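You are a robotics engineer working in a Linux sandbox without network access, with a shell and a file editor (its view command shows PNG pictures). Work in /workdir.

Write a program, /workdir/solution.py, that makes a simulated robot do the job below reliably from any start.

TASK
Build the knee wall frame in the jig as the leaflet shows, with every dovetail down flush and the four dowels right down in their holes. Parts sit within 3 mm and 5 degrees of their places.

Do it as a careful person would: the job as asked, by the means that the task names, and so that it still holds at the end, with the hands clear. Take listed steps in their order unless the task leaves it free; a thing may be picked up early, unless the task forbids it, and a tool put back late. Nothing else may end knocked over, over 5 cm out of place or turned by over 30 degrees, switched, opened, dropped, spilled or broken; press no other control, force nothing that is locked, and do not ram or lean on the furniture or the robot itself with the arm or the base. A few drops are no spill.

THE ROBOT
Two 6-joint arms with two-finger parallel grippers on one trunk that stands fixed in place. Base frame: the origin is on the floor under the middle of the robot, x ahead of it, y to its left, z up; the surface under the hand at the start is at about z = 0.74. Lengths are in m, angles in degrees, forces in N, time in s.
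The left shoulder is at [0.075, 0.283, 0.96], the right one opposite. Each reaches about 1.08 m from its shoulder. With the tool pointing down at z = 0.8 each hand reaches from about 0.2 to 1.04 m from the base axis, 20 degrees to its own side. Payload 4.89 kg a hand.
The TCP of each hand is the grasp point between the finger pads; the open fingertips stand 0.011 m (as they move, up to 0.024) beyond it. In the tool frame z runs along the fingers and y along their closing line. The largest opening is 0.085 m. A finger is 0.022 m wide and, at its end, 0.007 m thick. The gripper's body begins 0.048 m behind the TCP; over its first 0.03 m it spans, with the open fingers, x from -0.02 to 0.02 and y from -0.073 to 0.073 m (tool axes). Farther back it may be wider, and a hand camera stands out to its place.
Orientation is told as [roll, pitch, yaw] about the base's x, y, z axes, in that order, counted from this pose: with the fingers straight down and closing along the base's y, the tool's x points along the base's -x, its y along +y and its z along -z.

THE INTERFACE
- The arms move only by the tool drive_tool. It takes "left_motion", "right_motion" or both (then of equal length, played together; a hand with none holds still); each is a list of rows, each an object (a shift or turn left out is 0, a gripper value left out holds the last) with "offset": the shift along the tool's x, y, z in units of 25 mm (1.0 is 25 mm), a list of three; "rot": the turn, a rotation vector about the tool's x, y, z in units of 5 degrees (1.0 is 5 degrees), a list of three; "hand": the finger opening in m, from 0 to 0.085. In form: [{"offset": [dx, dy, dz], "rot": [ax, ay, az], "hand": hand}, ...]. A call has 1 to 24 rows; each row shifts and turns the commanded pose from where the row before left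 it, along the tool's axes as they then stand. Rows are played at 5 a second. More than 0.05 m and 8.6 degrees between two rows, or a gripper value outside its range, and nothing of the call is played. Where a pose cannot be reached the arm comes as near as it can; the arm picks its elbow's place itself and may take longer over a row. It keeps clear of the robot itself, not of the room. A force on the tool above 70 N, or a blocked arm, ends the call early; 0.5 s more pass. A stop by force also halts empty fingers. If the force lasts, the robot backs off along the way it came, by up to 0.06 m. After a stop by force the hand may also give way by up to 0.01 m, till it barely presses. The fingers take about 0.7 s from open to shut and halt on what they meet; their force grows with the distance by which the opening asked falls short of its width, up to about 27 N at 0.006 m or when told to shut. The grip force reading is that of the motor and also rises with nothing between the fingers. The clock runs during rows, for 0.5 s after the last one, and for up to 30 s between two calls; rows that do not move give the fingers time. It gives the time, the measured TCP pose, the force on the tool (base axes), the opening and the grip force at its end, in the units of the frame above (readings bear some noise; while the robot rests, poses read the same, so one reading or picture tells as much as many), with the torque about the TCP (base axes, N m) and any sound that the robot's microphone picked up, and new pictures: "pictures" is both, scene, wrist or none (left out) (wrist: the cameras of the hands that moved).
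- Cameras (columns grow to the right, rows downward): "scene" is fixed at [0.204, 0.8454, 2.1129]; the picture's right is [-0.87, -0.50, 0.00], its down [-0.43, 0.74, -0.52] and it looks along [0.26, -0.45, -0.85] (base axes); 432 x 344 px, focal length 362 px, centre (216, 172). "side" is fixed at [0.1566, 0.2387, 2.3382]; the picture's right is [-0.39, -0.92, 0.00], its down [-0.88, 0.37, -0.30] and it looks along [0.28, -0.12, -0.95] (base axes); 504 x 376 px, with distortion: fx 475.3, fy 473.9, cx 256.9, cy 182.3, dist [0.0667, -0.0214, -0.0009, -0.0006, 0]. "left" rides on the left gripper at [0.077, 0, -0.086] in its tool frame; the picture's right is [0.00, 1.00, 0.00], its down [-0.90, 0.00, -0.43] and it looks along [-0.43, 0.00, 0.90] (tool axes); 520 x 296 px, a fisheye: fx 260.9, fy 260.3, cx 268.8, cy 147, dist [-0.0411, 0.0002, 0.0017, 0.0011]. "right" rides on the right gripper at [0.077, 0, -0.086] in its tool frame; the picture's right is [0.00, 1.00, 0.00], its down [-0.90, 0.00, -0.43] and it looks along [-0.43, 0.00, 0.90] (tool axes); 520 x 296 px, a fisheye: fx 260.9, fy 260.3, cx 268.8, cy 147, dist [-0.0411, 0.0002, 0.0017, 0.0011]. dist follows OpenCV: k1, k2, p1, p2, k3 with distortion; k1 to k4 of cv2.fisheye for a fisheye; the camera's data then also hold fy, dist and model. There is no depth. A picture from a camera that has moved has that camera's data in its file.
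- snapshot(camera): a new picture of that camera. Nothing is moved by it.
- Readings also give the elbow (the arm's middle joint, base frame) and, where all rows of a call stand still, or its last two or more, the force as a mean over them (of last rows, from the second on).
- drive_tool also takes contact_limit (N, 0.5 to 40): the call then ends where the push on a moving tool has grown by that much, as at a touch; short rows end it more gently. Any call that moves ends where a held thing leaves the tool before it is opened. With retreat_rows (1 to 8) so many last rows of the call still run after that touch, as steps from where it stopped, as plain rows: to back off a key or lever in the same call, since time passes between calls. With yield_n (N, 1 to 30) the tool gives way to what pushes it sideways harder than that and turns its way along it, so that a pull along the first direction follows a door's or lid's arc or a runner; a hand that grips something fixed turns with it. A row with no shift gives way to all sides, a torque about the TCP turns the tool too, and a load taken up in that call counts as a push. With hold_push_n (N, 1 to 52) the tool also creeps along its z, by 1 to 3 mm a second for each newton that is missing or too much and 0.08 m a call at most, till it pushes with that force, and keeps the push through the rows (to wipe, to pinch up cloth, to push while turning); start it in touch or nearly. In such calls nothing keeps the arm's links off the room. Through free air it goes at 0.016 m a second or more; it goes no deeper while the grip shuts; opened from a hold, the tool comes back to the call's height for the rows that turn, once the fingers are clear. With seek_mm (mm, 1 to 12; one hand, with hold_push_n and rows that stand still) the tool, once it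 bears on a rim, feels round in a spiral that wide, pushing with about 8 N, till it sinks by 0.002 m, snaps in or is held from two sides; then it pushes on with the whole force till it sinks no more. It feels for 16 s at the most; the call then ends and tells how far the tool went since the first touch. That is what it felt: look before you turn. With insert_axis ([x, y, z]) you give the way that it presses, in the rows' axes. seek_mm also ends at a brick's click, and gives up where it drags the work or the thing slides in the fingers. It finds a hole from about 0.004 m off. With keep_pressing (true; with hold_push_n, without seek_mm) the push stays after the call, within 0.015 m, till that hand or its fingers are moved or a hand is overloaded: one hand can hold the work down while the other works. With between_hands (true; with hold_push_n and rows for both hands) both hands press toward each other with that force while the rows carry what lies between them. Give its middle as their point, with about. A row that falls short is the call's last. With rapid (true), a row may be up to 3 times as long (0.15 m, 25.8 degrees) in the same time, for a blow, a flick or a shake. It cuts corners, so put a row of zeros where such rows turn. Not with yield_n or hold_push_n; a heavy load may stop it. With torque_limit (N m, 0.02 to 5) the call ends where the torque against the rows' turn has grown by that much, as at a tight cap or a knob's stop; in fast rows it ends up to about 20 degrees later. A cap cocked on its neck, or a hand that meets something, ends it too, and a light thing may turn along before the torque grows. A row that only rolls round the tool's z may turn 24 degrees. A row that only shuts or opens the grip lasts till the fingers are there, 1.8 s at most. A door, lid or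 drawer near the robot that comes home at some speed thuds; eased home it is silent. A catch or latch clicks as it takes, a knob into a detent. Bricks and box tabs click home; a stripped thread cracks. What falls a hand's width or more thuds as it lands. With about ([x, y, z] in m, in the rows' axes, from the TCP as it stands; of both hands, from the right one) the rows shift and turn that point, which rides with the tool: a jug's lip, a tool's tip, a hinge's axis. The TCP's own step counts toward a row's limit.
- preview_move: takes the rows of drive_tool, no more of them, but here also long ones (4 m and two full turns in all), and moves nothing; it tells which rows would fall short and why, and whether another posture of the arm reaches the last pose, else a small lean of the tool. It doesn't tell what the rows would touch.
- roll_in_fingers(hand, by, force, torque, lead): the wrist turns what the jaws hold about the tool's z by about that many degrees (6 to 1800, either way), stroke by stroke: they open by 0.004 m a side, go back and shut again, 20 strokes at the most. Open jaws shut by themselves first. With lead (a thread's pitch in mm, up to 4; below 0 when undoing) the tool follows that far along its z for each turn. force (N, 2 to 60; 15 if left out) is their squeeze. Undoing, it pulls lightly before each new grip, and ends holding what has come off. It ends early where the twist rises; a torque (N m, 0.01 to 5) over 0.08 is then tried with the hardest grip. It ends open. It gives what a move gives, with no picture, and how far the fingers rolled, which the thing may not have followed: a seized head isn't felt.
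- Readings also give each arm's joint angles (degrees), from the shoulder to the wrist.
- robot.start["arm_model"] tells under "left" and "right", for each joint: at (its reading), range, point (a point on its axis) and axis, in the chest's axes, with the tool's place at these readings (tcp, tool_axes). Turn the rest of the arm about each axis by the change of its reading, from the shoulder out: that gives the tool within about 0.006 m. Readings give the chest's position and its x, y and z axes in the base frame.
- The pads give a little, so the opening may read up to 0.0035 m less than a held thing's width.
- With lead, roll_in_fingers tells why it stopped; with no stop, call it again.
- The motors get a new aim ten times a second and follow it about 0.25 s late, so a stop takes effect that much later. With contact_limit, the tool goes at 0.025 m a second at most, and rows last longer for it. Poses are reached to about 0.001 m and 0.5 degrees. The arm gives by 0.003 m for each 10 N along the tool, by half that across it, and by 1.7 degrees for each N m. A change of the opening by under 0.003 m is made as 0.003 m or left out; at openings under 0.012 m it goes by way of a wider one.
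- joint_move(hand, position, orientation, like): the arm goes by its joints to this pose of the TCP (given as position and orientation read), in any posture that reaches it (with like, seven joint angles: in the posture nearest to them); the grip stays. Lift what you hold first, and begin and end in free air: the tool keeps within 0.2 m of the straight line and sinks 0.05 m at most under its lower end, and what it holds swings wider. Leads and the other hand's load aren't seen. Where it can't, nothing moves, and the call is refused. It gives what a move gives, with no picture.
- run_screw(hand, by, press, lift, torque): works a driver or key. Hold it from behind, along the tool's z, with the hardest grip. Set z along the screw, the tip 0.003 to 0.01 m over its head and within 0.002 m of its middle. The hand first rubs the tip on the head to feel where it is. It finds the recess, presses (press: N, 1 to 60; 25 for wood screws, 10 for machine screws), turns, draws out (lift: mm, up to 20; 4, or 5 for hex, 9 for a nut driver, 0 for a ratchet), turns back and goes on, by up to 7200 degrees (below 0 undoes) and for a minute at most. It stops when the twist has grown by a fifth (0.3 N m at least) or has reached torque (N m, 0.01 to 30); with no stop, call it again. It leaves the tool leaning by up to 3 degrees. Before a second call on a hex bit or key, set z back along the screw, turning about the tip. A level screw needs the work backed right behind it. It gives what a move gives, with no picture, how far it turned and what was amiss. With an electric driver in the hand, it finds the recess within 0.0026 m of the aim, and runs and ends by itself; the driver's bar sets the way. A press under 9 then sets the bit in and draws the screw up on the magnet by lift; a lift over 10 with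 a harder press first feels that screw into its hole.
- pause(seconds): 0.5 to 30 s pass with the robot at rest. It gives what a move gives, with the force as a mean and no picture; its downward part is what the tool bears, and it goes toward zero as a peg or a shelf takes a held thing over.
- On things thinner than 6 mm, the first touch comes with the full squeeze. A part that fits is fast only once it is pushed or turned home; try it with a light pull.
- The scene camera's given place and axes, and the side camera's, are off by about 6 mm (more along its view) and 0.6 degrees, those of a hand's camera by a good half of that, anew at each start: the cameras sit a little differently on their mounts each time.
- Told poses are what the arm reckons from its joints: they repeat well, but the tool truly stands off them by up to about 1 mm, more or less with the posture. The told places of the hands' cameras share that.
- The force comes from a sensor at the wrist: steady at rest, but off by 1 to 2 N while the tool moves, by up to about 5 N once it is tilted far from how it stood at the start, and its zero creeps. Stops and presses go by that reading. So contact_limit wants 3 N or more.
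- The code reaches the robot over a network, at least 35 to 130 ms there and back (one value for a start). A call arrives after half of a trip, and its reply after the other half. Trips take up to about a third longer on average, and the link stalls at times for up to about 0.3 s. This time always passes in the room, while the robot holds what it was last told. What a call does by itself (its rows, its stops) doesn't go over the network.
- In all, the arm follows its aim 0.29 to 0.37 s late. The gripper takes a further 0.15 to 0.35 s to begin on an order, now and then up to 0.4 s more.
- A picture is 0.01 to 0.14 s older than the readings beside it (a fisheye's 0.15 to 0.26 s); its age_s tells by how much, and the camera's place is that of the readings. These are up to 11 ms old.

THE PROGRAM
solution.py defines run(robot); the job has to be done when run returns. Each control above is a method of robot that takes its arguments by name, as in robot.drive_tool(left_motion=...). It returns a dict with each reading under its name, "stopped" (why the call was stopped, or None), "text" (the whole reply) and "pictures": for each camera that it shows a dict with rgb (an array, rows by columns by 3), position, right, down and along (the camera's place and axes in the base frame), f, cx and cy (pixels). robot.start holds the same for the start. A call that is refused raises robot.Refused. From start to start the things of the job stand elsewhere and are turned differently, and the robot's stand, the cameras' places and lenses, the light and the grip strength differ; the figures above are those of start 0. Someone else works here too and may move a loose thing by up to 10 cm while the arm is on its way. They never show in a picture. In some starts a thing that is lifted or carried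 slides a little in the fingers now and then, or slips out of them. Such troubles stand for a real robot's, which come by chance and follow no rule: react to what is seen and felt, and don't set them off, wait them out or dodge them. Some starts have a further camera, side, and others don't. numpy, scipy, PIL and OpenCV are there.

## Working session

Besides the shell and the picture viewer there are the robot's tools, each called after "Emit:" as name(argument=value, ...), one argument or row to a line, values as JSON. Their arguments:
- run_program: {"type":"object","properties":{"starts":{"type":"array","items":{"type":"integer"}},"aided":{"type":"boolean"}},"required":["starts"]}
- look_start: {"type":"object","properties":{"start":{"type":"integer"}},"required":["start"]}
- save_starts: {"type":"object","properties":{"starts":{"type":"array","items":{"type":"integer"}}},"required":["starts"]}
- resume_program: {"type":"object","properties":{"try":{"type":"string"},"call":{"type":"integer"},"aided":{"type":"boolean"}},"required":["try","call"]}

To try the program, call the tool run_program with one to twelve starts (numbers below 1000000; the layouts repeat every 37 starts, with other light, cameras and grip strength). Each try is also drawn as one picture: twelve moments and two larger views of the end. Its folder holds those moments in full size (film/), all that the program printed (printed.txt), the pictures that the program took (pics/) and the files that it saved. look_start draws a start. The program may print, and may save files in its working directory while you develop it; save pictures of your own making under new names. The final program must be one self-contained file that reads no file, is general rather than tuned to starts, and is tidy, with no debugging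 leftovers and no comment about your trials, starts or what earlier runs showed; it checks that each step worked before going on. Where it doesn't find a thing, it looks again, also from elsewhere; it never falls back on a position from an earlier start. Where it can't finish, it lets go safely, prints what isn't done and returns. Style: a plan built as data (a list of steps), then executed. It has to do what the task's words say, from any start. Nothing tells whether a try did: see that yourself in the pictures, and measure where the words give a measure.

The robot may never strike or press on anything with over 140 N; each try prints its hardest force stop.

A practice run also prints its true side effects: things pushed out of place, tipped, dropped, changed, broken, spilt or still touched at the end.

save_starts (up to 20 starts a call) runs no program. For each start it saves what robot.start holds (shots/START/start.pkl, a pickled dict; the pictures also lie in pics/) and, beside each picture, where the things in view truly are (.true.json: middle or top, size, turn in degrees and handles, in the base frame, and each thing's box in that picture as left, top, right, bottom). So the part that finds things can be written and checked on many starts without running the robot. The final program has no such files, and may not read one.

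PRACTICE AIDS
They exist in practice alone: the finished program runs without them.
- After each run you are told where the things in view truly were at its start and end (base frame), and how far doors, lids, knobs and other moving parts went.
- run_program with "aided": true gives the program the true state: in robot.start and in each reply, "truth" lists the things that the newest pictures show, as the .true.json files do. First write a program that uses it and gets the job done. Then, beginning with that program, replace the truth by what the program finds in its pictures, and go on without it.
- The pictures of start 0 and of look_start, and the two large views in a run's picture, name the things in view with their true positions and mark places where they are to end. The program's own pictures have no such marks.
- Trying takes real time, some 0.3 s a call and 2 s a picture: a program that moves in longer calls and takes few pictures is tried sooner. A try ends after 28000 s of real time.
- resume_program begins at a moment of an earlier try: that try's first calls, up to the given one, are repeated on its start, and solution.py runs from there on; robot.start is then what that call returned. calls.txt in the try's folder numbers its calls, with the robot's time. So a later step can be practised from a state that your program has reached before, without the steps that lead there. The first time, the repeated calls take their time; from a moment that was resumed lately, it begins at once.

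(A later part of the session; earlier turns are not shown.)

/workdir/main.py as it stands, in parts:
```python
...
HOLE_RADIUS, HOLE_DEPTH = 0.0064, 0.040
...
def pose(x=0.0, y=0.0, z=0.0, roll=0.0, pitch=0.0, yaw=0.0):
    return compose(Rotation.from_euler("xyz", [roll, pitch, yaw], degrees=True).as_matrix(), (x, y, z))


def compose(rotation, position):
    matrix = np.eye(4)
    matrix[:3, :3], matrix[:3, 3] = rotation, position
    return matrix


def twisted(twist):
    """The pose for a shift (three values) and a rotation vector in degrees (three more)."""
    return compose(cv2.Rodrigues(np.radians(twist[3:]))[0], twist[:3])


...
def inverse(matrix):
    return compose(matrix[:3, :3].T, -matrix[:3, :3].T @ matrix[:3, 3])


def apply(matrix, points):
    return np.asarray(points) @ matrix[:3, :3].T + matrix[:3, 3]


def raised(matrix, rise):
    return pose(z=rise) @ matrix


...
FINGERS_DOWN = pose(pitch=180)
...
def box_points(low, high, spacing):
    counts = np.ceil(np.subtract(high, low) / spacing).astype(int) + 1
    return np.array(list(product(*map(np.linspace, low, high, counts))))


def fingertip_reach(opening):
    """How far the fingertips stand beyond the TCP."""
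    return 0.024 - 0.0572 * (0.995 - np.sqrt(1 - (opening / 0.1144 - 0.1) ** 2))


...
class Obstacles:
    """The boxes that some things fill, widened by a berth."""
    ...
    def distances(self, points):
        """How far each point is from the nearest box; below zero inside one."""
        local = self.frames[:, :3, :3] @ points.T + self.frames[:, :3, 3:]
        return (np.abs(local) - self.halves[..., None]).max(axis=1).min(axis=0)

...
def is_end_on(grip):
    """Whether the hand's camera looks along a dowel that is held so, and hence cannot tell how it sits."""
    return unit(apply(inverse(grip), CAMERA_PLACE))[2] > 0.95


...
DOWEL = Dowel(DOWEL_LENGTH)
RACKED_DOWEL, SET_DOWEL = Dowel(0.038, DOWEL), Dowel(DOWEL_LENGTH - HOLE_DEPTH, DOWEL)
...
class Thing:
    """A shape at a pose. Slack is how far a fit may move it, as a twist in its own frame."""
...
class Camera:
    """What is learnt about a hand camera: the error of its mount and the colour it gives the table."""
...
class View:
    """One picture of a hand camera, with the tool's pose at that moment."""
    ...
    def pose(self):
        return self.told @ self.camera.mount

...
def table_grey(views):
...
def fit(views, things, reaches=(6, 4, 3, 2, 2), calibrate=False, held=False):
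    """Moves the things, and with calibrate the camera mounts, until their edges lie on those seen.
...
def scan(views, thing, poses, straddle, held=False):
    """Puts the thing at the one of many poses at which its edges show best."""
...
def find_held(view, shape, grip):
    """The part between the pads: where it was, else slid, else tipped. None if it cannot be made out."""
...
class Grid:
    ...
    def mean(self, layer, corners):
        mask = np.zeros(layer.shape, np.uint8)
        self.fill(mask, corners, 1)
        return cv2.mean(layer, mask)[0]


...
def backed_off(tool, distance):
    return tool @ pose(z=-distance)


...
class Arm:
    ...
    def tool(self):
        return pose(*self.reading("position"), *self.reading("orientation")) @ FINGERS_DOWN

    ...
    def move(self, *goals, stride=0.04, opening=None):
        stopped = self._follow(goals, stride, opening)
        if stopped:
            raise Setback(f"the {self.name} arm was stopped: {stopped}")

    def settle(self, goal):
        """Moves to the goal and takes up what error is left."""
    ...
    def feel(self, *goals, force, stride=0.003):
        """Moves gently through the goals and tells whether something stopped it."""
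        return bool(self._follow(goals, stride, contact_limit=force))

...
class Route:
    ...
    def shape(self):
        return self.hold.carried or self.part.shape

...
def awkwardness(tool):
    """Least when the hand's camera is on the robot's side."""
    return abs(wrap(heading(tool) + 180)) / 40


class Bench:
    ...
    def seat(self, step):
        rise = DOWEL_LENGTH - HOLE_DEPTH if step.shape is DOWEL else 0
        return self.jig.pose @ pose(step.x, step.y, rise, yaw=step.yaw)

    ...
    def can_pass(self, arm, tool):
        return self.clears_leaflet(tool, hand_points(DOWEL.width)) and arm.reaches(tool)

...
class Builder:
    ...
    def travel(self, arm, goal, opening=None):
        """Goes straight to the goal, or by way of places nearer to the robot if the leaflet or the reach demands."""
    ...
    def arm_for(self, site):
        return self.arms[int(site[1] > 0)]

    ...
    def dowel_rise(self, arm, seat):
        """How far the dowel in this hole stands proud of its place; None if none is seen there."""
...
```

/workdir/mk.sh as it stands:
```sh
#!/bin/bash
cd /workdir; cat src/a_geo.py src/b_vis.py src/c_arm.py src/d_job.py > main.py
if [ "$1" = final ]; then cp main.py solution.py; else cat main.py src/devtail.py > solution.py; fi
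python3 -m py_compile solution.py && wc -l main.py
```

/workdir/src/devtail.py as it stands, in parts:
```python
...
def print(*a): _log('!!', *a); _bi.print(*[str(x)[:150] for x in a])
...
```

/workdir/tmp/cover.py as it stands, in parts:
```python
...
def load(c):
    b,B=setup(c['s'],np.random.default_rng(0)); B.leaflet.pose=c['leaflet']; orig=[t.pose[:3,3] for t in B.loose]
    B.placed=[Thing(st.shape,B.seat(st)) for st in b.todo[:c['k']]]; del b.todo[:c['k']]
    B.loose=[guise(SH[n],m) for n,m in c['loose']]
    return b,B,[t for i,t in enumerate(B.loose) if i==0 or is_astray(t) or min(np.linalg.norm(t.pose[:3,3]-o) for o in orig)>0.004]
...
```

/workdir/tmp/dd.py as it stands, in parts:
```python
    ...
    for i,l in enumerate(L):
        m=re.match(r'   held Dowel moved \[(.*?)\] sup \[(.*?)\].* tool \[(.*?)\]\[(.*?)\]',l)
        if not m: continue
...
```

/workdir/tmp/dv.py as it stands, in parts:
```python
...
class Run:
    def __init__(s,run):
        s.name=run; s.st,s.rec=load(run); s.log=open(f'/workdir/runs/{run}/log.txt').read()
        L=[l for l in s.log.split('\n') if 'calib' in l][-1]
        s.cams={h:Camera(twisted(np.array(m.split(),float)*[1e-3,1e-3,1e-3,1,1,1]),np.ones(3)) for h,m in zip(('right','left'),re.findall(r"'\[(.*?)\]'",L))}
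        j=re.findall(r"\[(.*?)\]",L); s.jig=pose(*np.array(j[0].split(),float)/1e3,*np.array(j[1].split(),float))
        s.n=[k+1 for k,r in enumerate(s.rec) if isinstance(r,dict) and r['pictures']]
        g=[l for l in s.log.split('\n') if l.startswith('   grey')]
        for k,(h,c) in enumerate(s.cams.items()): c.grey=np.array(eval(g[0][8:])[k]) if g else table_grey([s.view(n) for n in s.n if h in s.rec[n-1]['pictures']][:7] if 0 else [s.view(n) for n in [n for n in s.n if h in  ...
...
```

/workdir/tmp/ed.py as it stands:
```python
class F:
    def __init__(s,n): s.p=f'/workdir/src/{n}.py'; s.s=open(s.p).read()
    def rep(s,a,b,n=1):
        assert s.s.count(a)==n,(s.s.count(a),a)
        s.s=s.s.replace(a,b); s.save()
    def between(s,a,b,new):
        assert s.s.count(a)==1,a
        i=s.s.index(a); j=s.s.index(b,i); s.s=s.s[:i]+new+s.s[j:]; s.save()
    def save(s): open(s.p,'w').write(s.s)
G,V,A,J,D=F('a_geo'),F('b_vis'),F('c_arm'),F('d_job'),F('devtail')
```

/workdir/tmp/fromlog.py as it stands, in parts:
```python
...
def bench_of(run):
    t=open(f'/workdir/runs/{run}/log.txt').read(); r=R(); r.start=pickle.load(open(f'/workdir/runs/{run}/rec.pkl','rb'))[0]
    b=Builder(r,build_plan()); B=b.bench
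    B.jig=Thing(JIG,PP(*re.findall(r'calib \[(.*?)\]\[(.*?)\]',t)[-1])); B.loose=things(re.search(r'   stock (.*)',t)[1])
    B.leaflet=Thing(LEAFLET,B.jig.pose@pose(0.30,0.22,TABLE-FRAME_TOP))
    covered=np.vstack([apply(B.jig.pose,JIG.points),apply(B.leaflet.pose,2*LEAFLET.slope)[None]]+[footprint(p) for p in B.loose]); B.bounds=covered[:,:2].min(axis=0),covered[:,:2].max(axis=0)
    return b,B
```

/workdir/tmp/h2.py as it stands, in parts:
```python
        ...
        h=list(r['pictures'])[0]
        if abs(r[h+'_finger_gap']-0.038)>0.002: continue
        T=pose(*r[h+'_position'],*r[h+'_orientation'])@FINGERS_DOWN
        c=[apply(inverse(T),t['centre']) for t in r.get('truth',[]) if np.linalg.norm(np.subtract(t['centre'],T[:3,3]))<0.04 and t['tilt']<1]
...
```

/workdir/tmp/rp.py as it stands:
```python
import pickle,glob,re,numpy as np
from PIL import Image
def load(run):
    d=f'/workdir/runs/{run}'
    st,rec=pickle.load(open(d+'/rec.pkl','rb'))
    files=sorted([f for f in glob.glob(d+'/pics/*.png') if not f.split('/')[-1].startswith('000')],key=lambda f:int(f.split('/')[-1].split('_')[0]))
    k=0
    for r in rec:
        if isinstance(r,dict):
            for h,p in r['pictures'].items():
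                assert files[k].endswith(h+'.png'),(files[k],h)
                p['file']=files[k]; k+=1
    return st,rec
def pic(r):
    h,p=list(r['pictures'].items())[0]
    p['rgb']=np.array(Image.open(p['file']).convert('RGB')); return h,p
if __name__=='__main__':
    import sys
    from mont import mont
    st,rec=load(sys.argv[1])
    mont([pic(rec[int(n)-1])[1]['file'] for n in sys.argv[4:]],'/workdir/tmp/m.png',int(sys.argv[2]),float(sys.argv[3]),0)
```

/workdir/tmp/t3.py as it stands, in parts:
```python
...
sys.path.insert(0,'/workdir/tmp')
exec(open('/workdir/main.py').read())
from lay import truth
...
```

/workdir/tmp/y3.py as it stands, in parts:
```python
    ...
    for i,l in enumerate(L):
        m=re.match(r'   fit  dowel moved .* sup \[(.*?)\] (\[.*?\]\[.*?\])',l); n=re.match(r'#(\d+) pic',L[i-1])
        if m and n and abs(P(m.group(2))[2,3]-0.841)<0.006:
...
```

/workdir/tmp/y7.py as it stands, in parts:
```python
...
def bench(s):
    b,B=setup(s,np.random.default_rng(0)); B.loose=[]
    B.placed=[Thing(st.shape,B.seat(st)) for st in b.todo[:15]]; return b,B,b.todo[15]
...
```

View /workdir/tmp/m.png

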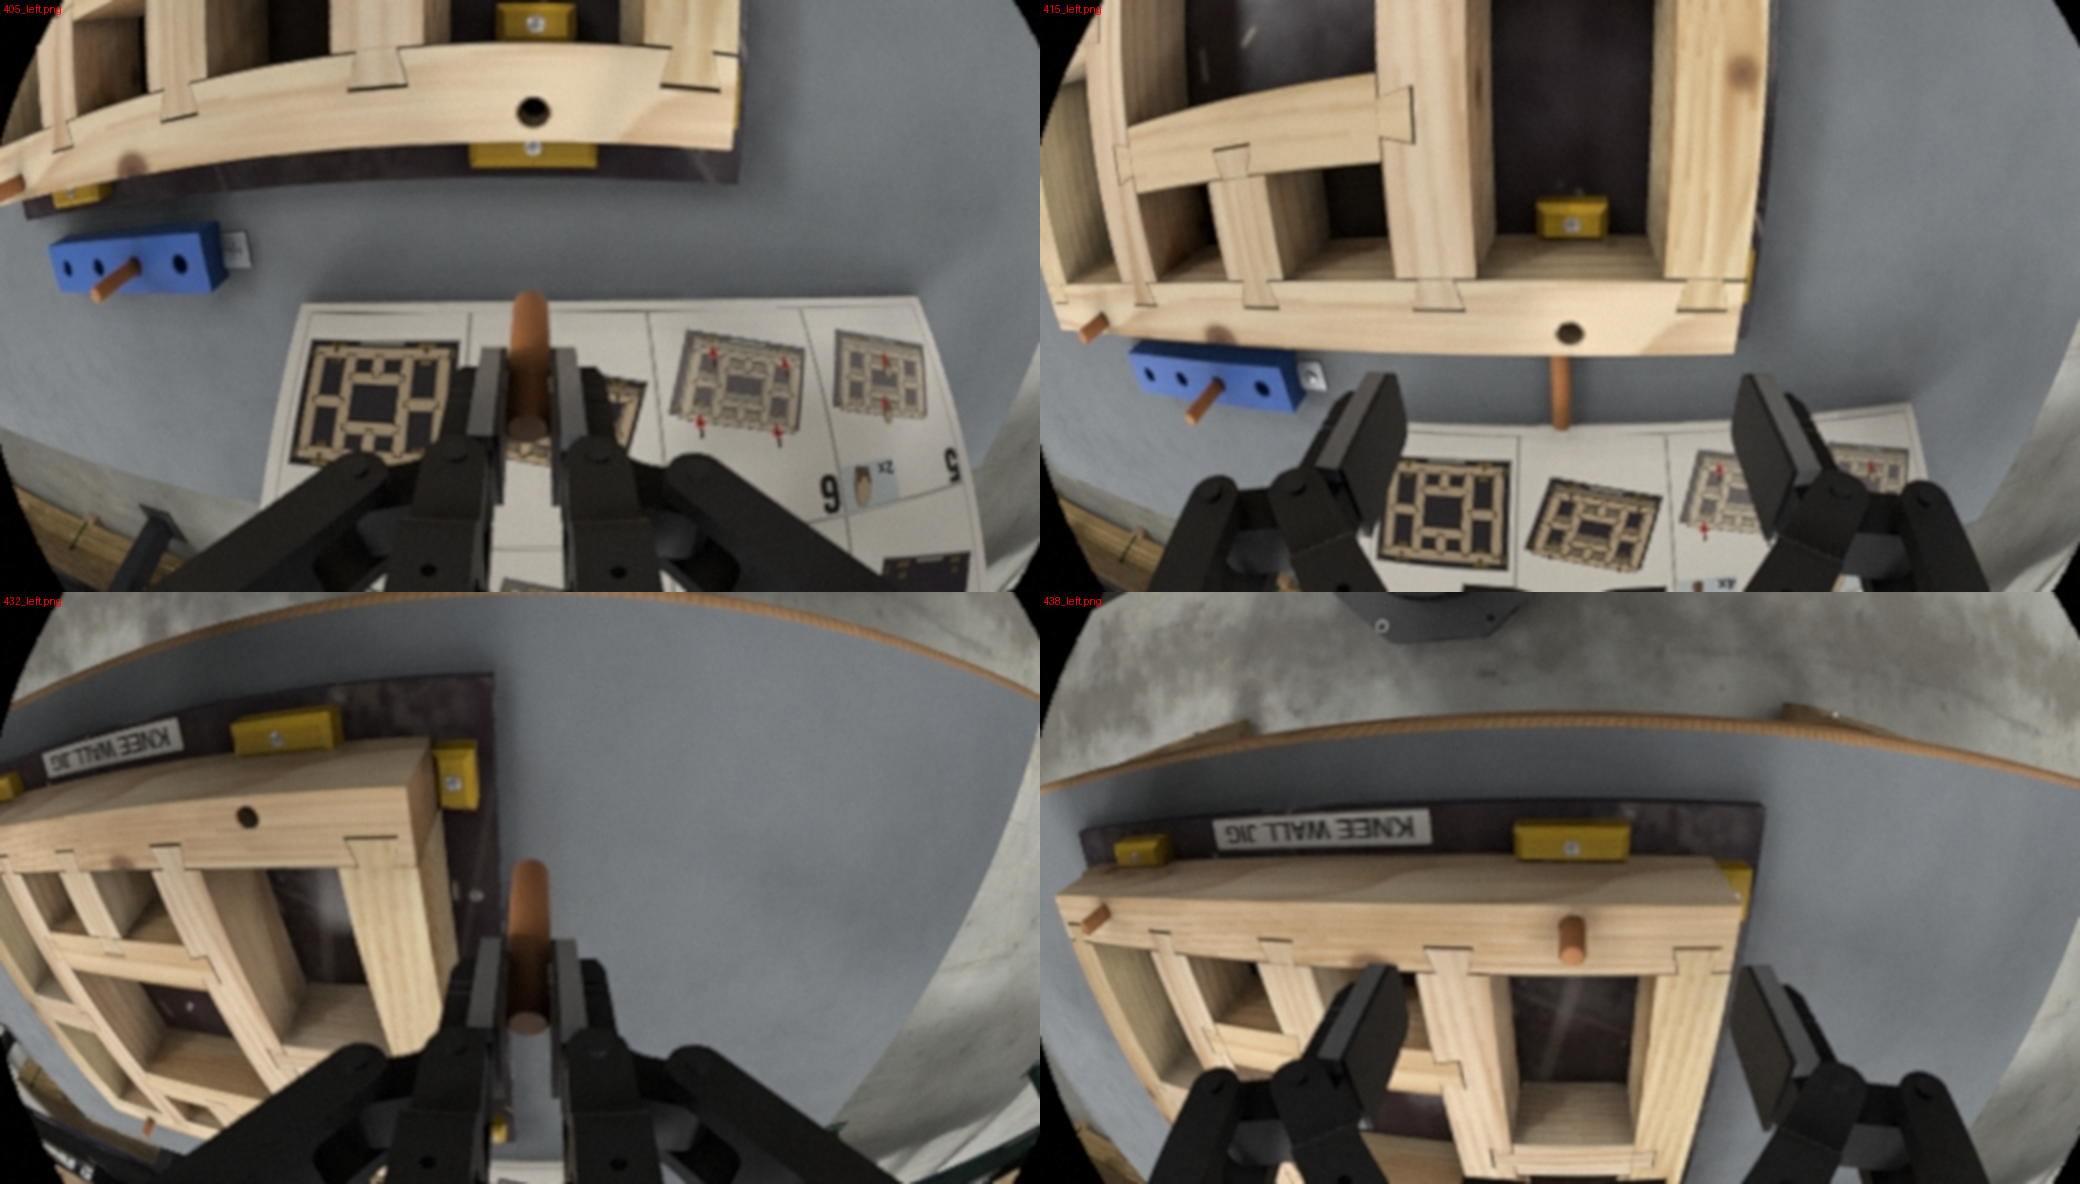

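```bash
cd /workdir/tmp; pgrep -f cover.py | wc -l; cat > hd_collect.py <<'E'
import sys,re,glob,pickle
exec(open('/workdir/main.py').read())
import rp
def PP(a,b): return pose(*[float(x)/1e3 for x in a.split()],*[float(x) for x in b.split()])
def tw(s): return twisted(np.array(s.split(),float)*[1e-3,1e-3,1e-3,1,1,1])
held,setd=[],[]
for f in sorted(glob.glob('/workdir/runs/02[0-35-9]_*/log.txt')+glob.glob('/workdir/runs/01[5-9]_*/log.txt')):
    run=f.split('/')[-2]; L=open(f).read().split('\n')
    try: st,rec=rp.load(run)
    except Exception as e: print(run,'skip',repr(e)[:60]); continue
    cal=[l for l in L if 'calib' in l]
    if not cal: continue
    m=re.findall(r"'\[(.*?)\]'",cal[-1]); cams={}
    def view(n,cam=None):
        r=rec[n-1]; h,p=rp.pic(r); tool=pose(*r[h+'_position'],*r[h+'_orientation'])@FINGERS_DOWN
        return h,View(cam or cams[h],p,tool,r[h+'_finger_gap']),r
    for h,t in zip(('right','left'),m):
        cams[h]=Camera(tw(t),np.ones(3)); ns=[int(l.split()[0][1:]) for l in L if re.match(rf'#\d+ pic {h}',l)][:7]
        cams[h].grey=table_grey([view(n)[1] for n in ns])
    jig=PP(*re.findall(r'calib \[(.*?)\]\[(.*?)\]',cal[-1])[0])
    for i,l in enumerate(L):
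        if l.startswith('== dowel'): step=[float(x) for x in re.findall(r'[+-]\d\.\d+',l)]
        if l.startswith('   held Dowel') and ' pic ' in L[i-1]:
            n=int(L[i-1].split()[0][1:]); h,v,r=view(n); g=re.findall(r'\[(.*?)\]',l)
            grip=PP(*g[:2]) if 'NONE' in l else inverse(v.tool)@PP(g[2],g[3])@inverse(tw(g[0]))
            T=[t for t in r.get('truth',[]) if 'dowel' in t['name'] and np.linalg.norm(np.subtract(t['centre'],v.tool[:3,3]))<0.07]
            if T: held.append((run,n,v.camera.mount,v.camera.grey,v.lens,v.tool,r[h+'_finger_gap'],grip,T[0]))
        if l.startswith('   fit  dowel') and ' pic ' in L[i-1] and 'g8' in L[i-2] and not any('route' in x for x in L[i-5:i]):
            n=int(L[i-1].split()[0][1:]); h,v,r=view(n); seat=jig@pose(*step,0.025)
            if np.linalg.norm((v.tool-seat)[:2,3])>0.13: continue
            T=[t for t in r.get('truth',[]) if 'dowel' in t['name'] and np.linalg.norm(np.subtract(t['centre'],seat[:3,3])[:2])<0.004]
            setd.append((run,n,v.camera.mount,v.camera.grey,v.lens,v.tool,r[h+'_finger_gap'],seat,T[0] if T else None))
print(len(held),len(setd)); pickle.dump((held,setd),open('hd.pkl','wb'))
E
time python3 hd_collect.py
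```

```text
0
282 406
real	0m32.538s
user	0m29.376s
sys	0m1.940s
```

```bash
cd /workdir/tmp; cat > hd_eval.py <<'E'
import sys,pickle
exec(open('/workdir/main.py').read())
held,setd=pickle.load(open('hd.pkl','rb'))
def mk(c): return View(Camera(c[2],c[3]),c[4],c[5],c[6])
def f(v,k=1,n=2): return ' '.join(f'{x*k:.{n}f}' for x in np.ravel(v))
if 'held' in sys.argv:
  E=[]
  for c in held:
    v,grip,T=mk(c),c[7],c[8]
    if is_end_on(grip): continue
    mid=lambda m: apply(m,(0,0,-0.0325)); tilt=lambda m: np.degrees(np.arccos(min(1,abs(m[2,2]))))
    t=find_held(v,DOWEL,grip); P=v.tool@grip; Q=t.pose if t else P
    e0,e1=(np.linalg.norm(mid(m)-T['centre'])*1e3 for m in (P,Q)); E.append(e1)
    if max(e0,e1)>2.5 or abs(tilt(Q)-T['tilt'])>3 or not t: print(c[0],c[1],f'prior {e0:.1f} fit {e1:.1f} tilt prior {tilt(P):.0f} fit {tilt(Q):.0f} true',T['tilt'],'sup',f(t.support) if t else None,'true slide',f(apply(inverse(P),T['centre'])+(0,0,0.0325),1e3,0))
  print(len(E),np.percentile(E,[50,90,99,100]).round(1))
if 'set' in sys.argv:
  S=[]
  for c in setd:
    v,seat,T=mk(c),c[7],c[8]; d=Thing(SET_DOWEL,seat,(0.001,0.001,0.004)+(1e-5,)*3)
    scan([v],d,[raised(seat,r) for r in np.arange(-0.002,HOLE_DEPTH,0.001)],0.0012); fit([v],[d],(3,2,2))
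    rise=(d.pose-seat)[2,3]*1e3; tr=(T['centre'][2]-0.8075)*1e3 if T else None
    if T: S.append((min(d.support),rise-tr))
    if not T or min(d.support)<0.85 or abs(rise-tr)>1.8 or tr>2: print(c[0],c[1],'sup',f(d.support),f'rise {rise:.1f} true',tr and round(tr,1))
  S=np.array(S); print(len(S),np.percentile(S[:,0],[0,1,5,50]).round(2),np.percentile(S[:,1],[0,1,50,99,100]).round(1))
E
python3 hd_eval.py held set
```

```text
018_start13 599 prior 1.4 fit 0.4 tilt prior 0 fit 1 true 178 sup 0.70 0.83 true slide -1 -1 -1
018_start24 999 prior 1.8 fit 1.2 tilt prior 0 fit 1 true 179 sup 0.70 0.94 true slide -0 0 -2
019_start10 334 prior 4.9 fit 2.1 tilt prior 0 fit 1 true 1 sup 0.84 0.94 true slide 1 -0 -5
019_start31 630 prior 5.4 fit 2.5 tilt prior 0 fit 1 true 0 sup 0.62 0.94 true slide 1 0 -5
020_start105 324 prior 0.6 fit 2.6 tilt prior 0 fit 0 true 0 sup 0.60 0.83 true slide 1 0 -0
020_start110 525 prior 0.5 fit 1.1 tilt prior 0 fit 0 true 180 sup 0.65 0.50 true slide -0 0 0
021_start116 321 prior 5.5 fit 3.1 tilt prior 0 fit 1 true 0 sup 0.65 0.83 true slide 2 -1 -5
022_start130 374 prior 2.4 fit 2.5 tilt prior 0 fit 1 true 0 sup 0.69 0.99 true slide -2 -1 1
023_start135 809 prior 0.6 fit 0.7 tilt prior 1 fit 1 true 179 sup 0.69 0.50 true slide -0 0 0
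023_start136 777 prior 22.8 fit 0.9 tilt prior 0 fit 1 true 0 sup 0.92 0.99 true slide -12 0 19
023_start136 831 prior 5.4 fit 3.7 tilt prior 0 fit 1 true 0 sup 0.96 0.88 true slide 3 -0 -5
023_start138 742 prior 0.7 fit 1.0 tilt prior 0 fit 0 true 180 sup 0.64 0.50 true slide -0 0 -0
023_start139 994 prior 21.7 fit 4.9 tilt prior 0 fit 3 true 0 sup 0.94 0.99 true slide -9 -1 20
023_start139 1003 prior 4.7 fit 5.0 tilt prior 0 fit 0 true 3 sup 0.92 0.99 true slide -3 -1 3
023_start139 1012 prior 5.2 fit 5.4 tilt prior 0 fit 0 true 3 sup 0.89 0.99 true slide -4 -1 3
023_start139 1052 prior 5.0 fit 2.7 tilt prior 0 fit 1 true 0 sup 0.75 0.88 true slide 1 -0 -5
023_start139 1171 prior 1.0 fit 2.1 tilt prior 0 fit 0 true 179 sup 0.74 0.99 true slide -1 0 1
023_start140 1021 prior 0.9 fit 1.3 tilt prior 0 fit 0 true 180 sup 0.67 0.99 true slide -0 -0 1
023_start142 634 prior 24.1 fit 0.5 tilt prior 0 fit 0 true 1 sup 0.94 0.99 true slide -13 -0 20
023_start142 691 prior 4.9 fit 2.6 tilt prior 0 fit 1 true 1 sup 0.69 0.99 true slide 2 -1 -4
025_start147 430 prior 1.5 fit 0.8 tilt prior 0 fit 0 true 179 sup 0.82 0.72 true slide -1 0 -1
025_start152 357 prior 0.9 fit 29.9 tilt prior 0 fit 16 true 0 sup 0.94 0.55 true slide -1 -1 0
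275 [ 1.2  2.   5.  29.9]
016_start14 297 sup 0.34 0.02 rise -2.0 true None
016_start14 340 sup 0.03 0.66 rise 5.2 true None
016_start14 370 sup 0.87 0.98 rise 2.9 true -0.5
016_start14 401 sup 0.03 0.12 rise 0.2 true None
016_start2 294 sup 0.03 0.02 rise 12.0 true None
016_start2 340 sup 0.03 0.66 rise 4.7 true None
016_start2 371 sup 0.97 0.98 rise 2.4 true -0.5
016_start2 378 sup 0.87 0.98 rise 1.8 true -0.5
016_start2 428 sup 0.03 0.02 rise 32.0 true None
016_start2 444 sup 0.03 0.02 rise 32.0 true None
016_start22 299 sup 0.13 0.55 rise -1.9 true None
016_start22 342 sup 0.03 0.55 rise 6.5 true None
016_start22 372 sup 0.97 0.77 rise 3.7 true -0.5
016_start22 379 sup 0.97 0.98 rise 4.2 true -0.5
016_start22 381 sup 0.97 0.98 rise 3.1 true -0.5
016_start22 388 sup 0.92 0.98 rise 4.4 true -0.5
016_start22 556 sup 0.97 0.88 rise 3.3 true -0.5
016_start22 563 sup 0.97 0.98 rise 3.2 true -0.5
016_start22 621 sup 0.03 0.66 rise 36.3 true None
016_start22 637 sup 0.13 0.02 rise -2.0 true None
016_start22 704 sup 0.97 0.98 rise 1.5 true -0.5
016_start24 321 sup 0.08 0.66 rise 2.4 true None
016_start24 353 sup 0.97 0.98 rise 3.7 true -0.5
016_start24 360 sup 0.97 0.98 rise 4.0 true -0.5
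016_start24 375 sup 0.03 0.55 rise 29.9 true None
016_start24 391 sup 0.03 0.55 rise 30.1 true None
016_start27 297 sup 0.34 0.23 rise -1.9 true None
016_start27 340 sup 0.03 0.66 rise 7.2 true None
016_start27 373 sup 0.97 0.98 rise 1.6 true -0.5
016_start27 380 sup 0.97 0.88 rise 2.4 true -0.5
016_start27 392 sup 0.03 0.23 rise 37.5 true None
016_start27 459 sup 0.13 0.02 rise 1.0 true None
016_start30 315 sup 0.03 0.02 rise 4.0 true None
016_start30 359 sup 0.03 0.55 rise 5.7 true None
016_start30 390 sup 0.97 0.98 rise 2.8 true -0.5
016_start30 397 sup 0.97 0.98 rise 3.0 true -0.5
016_start30 411 sup 0.18 0.02 rise -2.0 true None
016_start30 467 sup 0.08 0.02 rise -2.0 true None
016_start30 546 sup 0.03 0.45 rise 3.3 true None
016_start5 297 sup 0.03 0.02 rise 2.0 true None
016_start5 340 sup 0.03 0.77 rise 3.9 true None
016_start5 370 sup 0.97 0.98 rise 1.8 true -0.5
016_start5 383 sup 0.03 0.02 rise 37.0 true None
016_start5 401 sup 0.03 0.12 rise 35.6 true None
017_start22 355 sup 0.97 0.98 rise 3.5 true -0.5
017_start28 441 sup 0.97 0.98 rise 1.5 true -0.5
017_start28 454 sup 0.03 0.02 rise 39.0 true None
017_start28 499 sup 0.03 0.02 rise 0.0 true None
017_start3 329 sup 0.97 0.98 rise 3.3 true -0.5
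017_start31 544 sup 0.92 0.98 rise 3.8 true -0.5
017_start32 311 sup 0.97 0.77 rise 2.8 true -0.5
017_start32 333 sup 0.97 0.98 rise 2.2 true -0.5
018_start13 426 sup 0.97 0.98 rise 2.7 true -0.5
018_start13 446 sup 0.08 0.02 rise -2.0 true None
018_start13 477 sup 0.97 0.98 rise 1.3 true -0.5
018_start13 487 sup 0.03 0.45 rise 5.0 true None
018_start13 544 sup 0.03 0.77 rise 4.9 true None
018_start14 476 sup 0.03 0.02 rise 14.0 true None
018_start14 521 sup 0.97 0.98 rise 2.8 true -0.5
018_start14 559 sup 0.03 0.02 rise 1.0 true None
018_start2 345 sup 0.08 0.66 rise 29.7 true None
018_start2 374 sup 0.97 0.98 rise 1.8 true -0.5
018_start2 393 sup 0.03 0.23 rise 0.7 true None
018_start22 349 sup 0.97 0.88 rise 4.2 true -0.5
018_start22 368 sup 0.03 0.77 rise 38.4 true None
018_start24 484 sup 0.03 0.02 rise 3.0 true None
018_start24 775 sup 0.03 0.66 rise 3.9 true None
018_start24 805 sup 0.97 0.98 rise 2.3 true -0.5
018_start24 949 sup 0.08 0.66 rise 15.2 true None
018_start30 313 sup 0.03 0.02 rise 4.0 true None
018_start30 360 sup 0.97 0.98 rise 3.0 true -0.5
018_start30 379 sup 0.03 0.02 rise 7.0 true None
018_start30 412 sup 0.03 0.45 rise 4.4 true None
018_start6 629 sup 0.24 0.12 rise -2.6 true None
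018_start6 671 sup 0.08 0.66 rise 32.5 true None
018_start6 702 sup 0.97 0.98 rise 3.5 true -0.5
018_start6 750 sup 0.13 0.02 rise -2.0 true None
018_start6 784 sup 0.03 0.77 rise 6.2 true None
019_start0 340 sup 0.97 0.98 rise 2.5 true -0.5
019_start10 311 sup 0.03 0.66 rise 2.3 true None
019_start10 356 sup 0.97 0.98 rise 2.0 true -0.5
019_start11 391 sup 0.97 0.98 rise 2.7 true -0.5
019_start28 332 sup 0.97 0.98 rise 3.0 true -0.5
019_start31 607 sup 0.03 0.02 rise 15.0 true None
019_start31 655 sup 0.97 0.77 rise 3.4 true -0.5
019_start6 349 sup 0.97 0.88 rise 3.3 true -0.5
019_start7 567 sup 0.97 0.98 rise 4.3 true -0.5
019_start8 343 sup 0.97 0.98 rise 2.6 true -0.5
020_start100 315 sup 0.97 0.98 rise 2.6 true -0.5
020_start101 339 sup 0.97 0.98 rise 1.9 true -0.5
020_start102 310 sup 0.97 0.98 rise 2.2 true -0.5
020_start103 319 sup 0.97 0.45 rise 6.1 true -0.5
020_start103 321 sup 0.97 0.66 rise 6.0 true -0.5
020_start103 330 sup 0.03 0.23 rise 39.3 true None
020_start104 338 sup 0.97 0.98 rise 4.6 true -0.5
020_start105 314 sup 0.97 0.98 rise 1.7 true -0.5
020_start106 383 sup 0.76 0.98 rise 3.0 true -0.5
020_start107 313 sup 0.97 0.98 rise 2.0 true -0.5
020_start108 312 sup 0.97 0.98 rise 2.4 true -0.5
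020_start109 339 sup 0.97 0.98 rise 3.6 true -0.5
020_start110 404 sup 0.03 0.55 rise 6.1 true None
020_start110 433 sup 0.82 0.88 rise 4.0 true -0.5
020_start110 497 sup 0.03 0.12 rise 1.0 true None
020_start111 315 sup 0.97 0.98 rise 2.4 true -0.5
021_start112 314 sup 0.97 0.88 rise 3.6 true -0.5
021_start114 343 sup 0.97 0.98 rise 1.7 true -0.5
021_start114 374 sup 0.97 0.98 rise 2.0 true -0.5
021_start116 298 sup 0.03 0.02 rise 3.0 true None
021_start117 429 sup 0.97 0.98 rise 2.7 true -0.5
021_start118 312 sup 0.97 0.98 rise 2.6 true -0.5
021_start119 316 sup 0.92 0.98 rise 3.1 true -0.5
021_start120 330 sup 0.97 0.98 rise 1.4 true -0.5
021_start121 394 sup 0.87 0.98 rise 2.5 true -0.5
021_start123 310 sup 0.97 0.98 rise 3.0 true -0.5
022_start113 336 sup 0.97 0.88 rise 1.4 true -0.5
022_start125 342 sup 0.97 0.98 rise 3.2 true -0.5
022_start126 351 sup 0.97 0.98 rise 1.5 true -0.5
022_start126 366 sup 0.97 0.45 rise 2.3 true -0.5
022_start126 401 sup 0.97 0.98 rise 1.8 true -0.5
022_start127 312 sup 0.97 0.98 rise 2.2 true -0.5
022_start127 327 sup 0.97 0.98 rise 1.5 true -0.5
022_start128 316 sup 0.97 0.98 rise 3.3 true -0.5
022_start130 335 sup 0.97 0.98 rise 3.9 true -0.5
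022_start130 364 sup 0.08 0.02 rise 1.0 true None
022_start130 380 sup 0.97 0.98 rise 1.8 true -0.5
022_start131 312 sup 0.97 0.98 rise 2.4 true -0.5
022_start132 346 sup 0.97 0.98 rise 1.9 true -0.5
022_start132 376 sup 0.03 0.55 rise 3.0 true None
022_start132 436 sup 0.03 0.34 rise 2.4 true None
022_start132 438 sup 0.03 0.34 rise 3.4 true None
022_start133 315 sup 0.97 0.98 rise 3.4 true -0.5
022_start134 302 sup 0.97 0.98 rise 1.7 true -0.5
022_start134 318 sup 0.97 0.98 rise 2.7 true -0.5
023_start135 749 sup 0.97 0.98 rise 2.3 true -0.5
023_start135 784 sup 0.03 0.34 rise 2.1 true None
023_start136 716 sup 0.97 0.98 rise 2.2 true -0.5
023_start136 751 sup 0.03 0.45 rise 3.0 true None
023_start136 808 sup 0.03 0.45 rise 1.6 true None
023_start137 644 sup 0.92 0.98 rise 2.8 true -0.5
023_start137 664 sup 0.08 0.02 rise -2.0 true None
023_start137 739 sup 0.03 0.55 rise 3.4 true None
023_start138 597 sup 0.03 0.55 rise 22.6 true None
023_start138 626 sup 0.92 0.98 rise 1.7 true -0.5
023_start138 639 sup 0.03 0.02 rise 38.0 true None
023_start138 712 sup 0.03 0.77 rise 5.3 true None
023_start139 926 sup 0.08 0.02 rise 13.0 true None
023_start139 971 sup 0.03 0.55 rise 5.4 true None
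023_start139 1028 sup 0.03 0.88 rise 6.2 true None
023_start139 1075 sup 0.03 0.02 rise 39.0 true None
023_start139 1118 sup 0.03 0.02 rise 2.0 true None
023_start140 957 sup 0.08 0.55 rise 4.5 true None
023_start140 1005 sup 0.97 0.77 rise 2.5 true -0.5
023_start140 1033 sup 0.03 0.02 rise 0.0 true None
023_start140 1045 sup 0.03 0.02 rise 0.0 true None
023_start140 1071 sup 0.03 0.02 rise 0.0 true None
023_start141 373 sup 0.03 0.55 rise -0.9 true None
023_start141 419 sup 0.03 0.55 rise 7.8 true None
023_start141 448 sup 0.97 0.98 rise 3.0 true -0.5
023_start141 470 sup 0.03 0.34 rise 36.6 true None
023_start141 501 sup 0.03 0.23 rise 1.8 true None
023_start142 610 sup 0.03 0.23 rise 34.1 true None
023_start142 667 sup 0.03 0.55 rise 5.5 true None
023_start142 700 sup 0.97 0.98 rise 2.5 true -0.5
023_start142 719 sup 0.24 0.02 rise -2.0 true None
023_start142 791 sup 0.03 0.55 rise 5.8 true None
025_start147 343 sup 0.97 0.98 rise 3.6 true -0.5
025_start147 376 sup 0.08 0.02 rise 1.0 true None
025_start148 316 sup 0.97 0.98 rise 1.6 true -0.5
025_start148 332 sup 0.97 0.98 rise 1.4 true -0.5
025_start149 314 sup 0.97 0.98 rise 5.5 true -0.5
025_start150 338 sup 0.97 0.98 rise 2.9 true -0.5
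025_start151 317 sup 0.97 0.98 rise 2.9 true -0.5
025_start151 339 sup 0.97 0.98 rise 1.7 true -0.5
025_start152 342 sup 0.97 0.88 rise 3.3 true -0.5
025_start152 366 sup 0.50 0.55 rise 37.7 true None
025_start153 366 sup 0.97 0.98 rise 1.3 true -0.5
025_start154 338 sup 0.97 0.77 rise 2.9 true -0.5
025_start154 362 sup 0.97 0.98 rise 1.4 true -0.5
025_start155 337 sup 0.97 0.98 rise 2.8 true -0.5
025_start156 451 sup 0.97 0.98 rise 3.4 true -0.5
025_start156 490 sup 0.97 0.66 rise -0.9 true -0.5
025_start157 314 sup 0.97 0.66 rise 2.0 true -0.5
025_start158 396 sup 0.03 0.66 rise 6.9 true None
025_start158 425 sup 0.97 0.98 rise 2.8 true -0.5
321 [0.45 0.66 0.88 0.97] [-1.6 -1.1  0.8  5.   6.6]
```

```bash
cd /workdir; cat > tmp/e3.py <<'E'
exec(open('/workdir/tmp/ed.py').read())
V.between('def find_held(view, shape, grip):','def find_hole','''def find_held(view, shape, grip):
    """The part between the pads: where it was, else slid, else tipped. None if it cannot be made out."""
    def search(pitch, shifts, slack, doubt):
        held = Thing(shape, view.tool @ pose(pitch=pitch) @ grip, slack)
        scan([view], held, held.pose @ shifts, 0.0012, held=True)
        fit([view], [held], held=True)
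        return held, np.mean(held.support) - doubt - (Obstacles([held]).distances(pads).min() > 0)

    pads = apply(view.tool, box_points((-0.01, 0, -0.01), (0.01, 0, 0.021), 0.004))
    play, free = min(shape.length / 2 + 0.006, 0.03), (0.003, 0.0005, 0.003, 0.3, 3, 0.3)
    slack, doubt = ((0.0002, 0.0005, 0.003, 0.3, 0.3, 0.3), 0.25) if shape.kind is DOWEL else (free, 0.15)
    found = [search(0, [pose(y=aside) for aside in np.linspace(-0.002, 0.002, 9)], slack, 0)]
    if min(found[-1][0].support) < 0.7:
        found.append(search(0, [pose(z=rise) for rise in np.arange(-0.032, 0.024, 0.0005)], slack, 0.03))
    if min(found[-1][0].support) < 0.7:
        most = 100 if isinstance(shape, Solid) else 40
        shifts = np.array([pose(x, 0, z) for x, z in product(np.arange(-play, play, 0.002), np.arange(-0.03, 0.02, 0.002))])
        found += [search(pitch, shifts, free, doubt) for pitch in range(-most, most + 1, 4)]
    held, _ = max(found, key=lambda entry: entry[1])
    return held if min(held.support) > 0.4 else None


''')
J.between('        return dowel.pose[2, 3] - seat[2, 3] if','    def confirm','''        return dowel.pose[2, 3] - seat[2, 3] if np.all(dowel.support > (0.7, 0.4)) else None

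    def press_down(self, arm, seat, rise):
        """Presses on a dowel with the shut fingertips, and tells whether they are stopped where its top belongs."""
        tools = [backed_off(compose(hold.tool[:3, :3], seat[:3, 3]), fingertip_reach(0)) for hold in DOWEL.holds]
        tools = [tool for tool in tools if all(self.bench.can_pass(arm, raised(tool, z)) for z in (0, rise + 0.05))]
        tool = min(tools, key=lambda tool: awkwardness(tool) + 300 * tool[2, 2])
        self.travel(arm, raised(tool, rise + 0.05), 0)
        arm.settle(raised(tool, rise + 0.01))
        is_home = arm.feel(raised(tool, -0.015), force=18) and abs(arm.tool[2, 3] - tool[2, 3]) < 0.004
        arm.move(raised(tool, rise + 0.05))
        return is_home

    def dowel_is_home(self, seat):
        """Looks whether a dowel is right down in this hole, and presses it home if it seems to stand proud."""
        arm = self.arm_for(seat[:3, 3])
        rise = self.dowel_rise(arm, seat)
        return rise is not None and (rise < 0.002 or self.press_down(arm, seat, rise))

''')
E
python3 tmp/e3.py; ./mk.sh; cd tmp; python3 hd_eval.py held | tail -12; cd ..; grep -h -B1 -A0 "contact_limit': 18}" runs/025_*/log.txt | grep "g0.0 {" | awk '{print $7}' | tr -d ']' | sort -n | tr '\n' ' '
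```

```text
2024 main.py
023_start136 831 prior 5.4 fit 3.7 tilt prior 0 fit 1 true 0 sup 0.96 0.88 true slide 3 -0 -5
023_start138 742 prior 0.7 fit 1.0 tilt prior 0 fit 0 true 180 sup 0.64 0.50 true slide -0 0 -0
023_start139 994 prior 21.7 fit 18.4 tilt prior 0 fit 0 true 0 sup 0.84 0.66 true slide -9 -1 20
023_start139 1003 prior 4.7 fit 5.0 tilt prior 0 fit 0 true 3 sup 0.92 0.99 true slide -3 -1 3
023_start139 1012 prior 5.2 fit 5.4 tilt prior 0 fit 0 true 3 sup 0.89 0.99 true slide -4 -1 3
023_start139 1052 prior 5.0 fit 2.7 tilt prior 0 fit 1 true 0 sup 0.75 0.88 true slide 1 -0 -5
023_start139 1171 prior 1.0 fit 2.1 tilt prior 0 fit 0 true 179 sup 0.74 0.99 true slide -1 0 1
023_start140 1021 prior 0.9 fit 1.3 tilt prior 0 fit 0 true 180 sup 0.67 0.99 true slide -0 -0 1
023_start142 634 prior 24.1 fit 0.5 tilt prior 0 fit 0 true 1 sup 0.94 0.99 true slide -13 -0 20
023_start142 691 prior 4.9 fit 2.6 tilt prior 0 fit 1 true 1 sup 0.69 0.99 true slide 2 -1 -4
025_start147 430 prior 1.5 fit 0.8 tilt prior 0 fit 0 true 179 sup 0.82 0.72 true slide -1 0 -1
275 [ 1.2  2.   4.  18.4]
862.0 862.6 863.6 863.8 863.8 863.9 863.9 863.9 864.3 864.3 
```

```bash
cd /workdir/tmp; wc -l cov0.txt cov1.txt; grep -c FLOOR cov0.txt cov1.txt; grep -h FAIL cov0.txt cov1.txt | sed 's/ |.*FAIL/ -> /' | cut -c1-110
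```

```text
  152 cov0.txt
  144 cov1.txt
  296 total
cov0.txt:6
cov1.txt:3
29 s0 k14 dowel/lying 76 192 -51 0 0 173 ->  dowel/lying 76 192 -51 0 0 173 | 13s
58 s2 k13 dowel/lying 111 -139 -51 0 0 4 ->  dowel/lying 111 -139 -51 0 0 4 | 6s
88 s4 k12 dowel/lying -78 -174 -51 0 0 -0 ->  dowel/lying -78 -174 -51 0 0 -0 | 16s
155 s8 k13 dowel/lying 86 -179 -51 0 0 -177 ->  dowel/lying 86 -179 -51 0 0 -177 | 17s
216 s12 k12 dowel/lying -78 -174 -51 0 0 -1 ->  dowel/lying -78 -174 -51 0 0 -1 | 18s
315 s18 k13 dowel/lying 241 -195 -63 0 0 85 ->  dowel/lying 241 -195 -63 0 0 85 | 15s
316 s18 k14 dowel/lying 89 190 -51 0 0 170 ->  dowel/lying 89 190 -51 0 0 170 | 4s
411 s24 k13 dowel/lying 107 -142 -51 0 0 -179 ->  dowel/lying 107 -142 -51 0 0 -179 | 50s
412 s24 k14 dowel/lying 74 174 -51 0 0 177 ->  dowel/lying 74 174 -51 0 0 177 | 26s
440 s26 k12 dowel/lying -217 -111 -37 0 -27 -91 ->  dowel/lying -217 -111 -37 0 -27 -91 | 16s
476 s28 k14 dowel/lying 77 187 -51 0 0 176 ->  dowel/lying 77 187 -51 0 0 176 | 19s
505 s30 k12 dowel/lying -84 -193 -51 0 0 -6 ->  dowel/lying -84 -193 -51 0 0 -6 | 19s
537 s32 k12 dowel/lying -78 -187 -51 0 0 7 ->  dowel/lying -78 -187 -51 0 0 7 | 18s
28 s1 k14 dowel/lying 83 186 -51 0 0 177 ->  dowel/lying 83 186 -51 0 0 177 | 7s
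90 s5 k13 dowel/lying 77 -154 -51 0 0 175 ->  dowel/lying 77 -154 -51 0 0 175 | 16s
91 s5 k13 dowel/lying 108 -178 -51 0 0 -0 ->  dowel/lying 108 -178 -51 0 0 -0 | 6s
157 s9 k14 dowel/lying 85 181 -51 0 0 179 ->  dowel/lying 85 181 -51 0 0 179 | 16s
253 s15 k14 dowel/lying 260 -4 -60 0 -5 -94 ->  dowel/lying 260 -4 -60 0 -5 -94 | 3s
443 s27 k13 dowel/lying 242 -201 -63 0 0 -90 ->  dowel/lying 242 -201 -63 0 0 -90 | 9s
511 s31 k15 dowel/lying -86 163 -51 0 0 -4 ->  dowel/lying -86 163 -51 0 0 -4 | 48s
570 s35 k13 dowel/lying 85 -175 -51 0 0 -176 ->  dowel/lying 85 -175 -51 0 0 -176 | 15s
571 s35 k13 dowel/lying 82 -188 -51 0 0 178 ->  dowel/lying 82 -188 -51 0 0 178 | 25s
```

```bash
cd /workdir/tmp; for d in 0.15 0.2; do sed "s/0.3, 0.3, 0.3), 0.25)/0.3, 0.3, 0.3), $d)/" ../main.py > main_t.py; sed 's#/workdir/main.py#/workdir/tmp/main_t.py#' hd_eval.py > hd_t.py; echo $d; python3 hd_t.py held | awk '$6>3.5 || /^[0-9]+ \[/'; done
```

```text
0.15
023_start136 831 prior 5.4 fit 3.7 tilt prior 0 fit 1 true 0 sup 0.96 0.88 true slide 3 -0 -5
023_start139 994 prior 21.7 fit 4.9 tilt prior 0 fit 3 true 0 sup 0.94 0.99 true slide -9 -1 20
023_start139 1003 prior 4.7 fit 5.0 tilt prior 0 fit 0 true 3 sup 0.92 0.99 true slide -3 -1 3
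023_start139 1012 prior 5.2 fit 5.4 tilt prior 0 fit 0 true 3 sup 0.89 0.99 true slide -4 -1 3
275 [1.2 2.  4.  5.4]
0.2
023_start136 831 prior 5.4 fit 3.7 tilt prior 0 fit 1 true 0 sup 0.96 0.88 true slide 3 -0 -5
023_start139 994 prior 21.7 fit 4.9 tilt prior 0 fit 3 true 0 sup 0.94 0.99 true slide -9 -1 20
023_start139 1003 prior 4.7 fit 5.0 tilt prior 0 fit 0 true 3 sup 0.92 0.99 true slide -3 -1 3
023_start139 1012 prior 5.2 fit 5.4 tilt prior 0 fit 0 true 3 sup 0.89 0.99 true slide -4 -1 3
275 [1.2 2.  4.  5.4]
```

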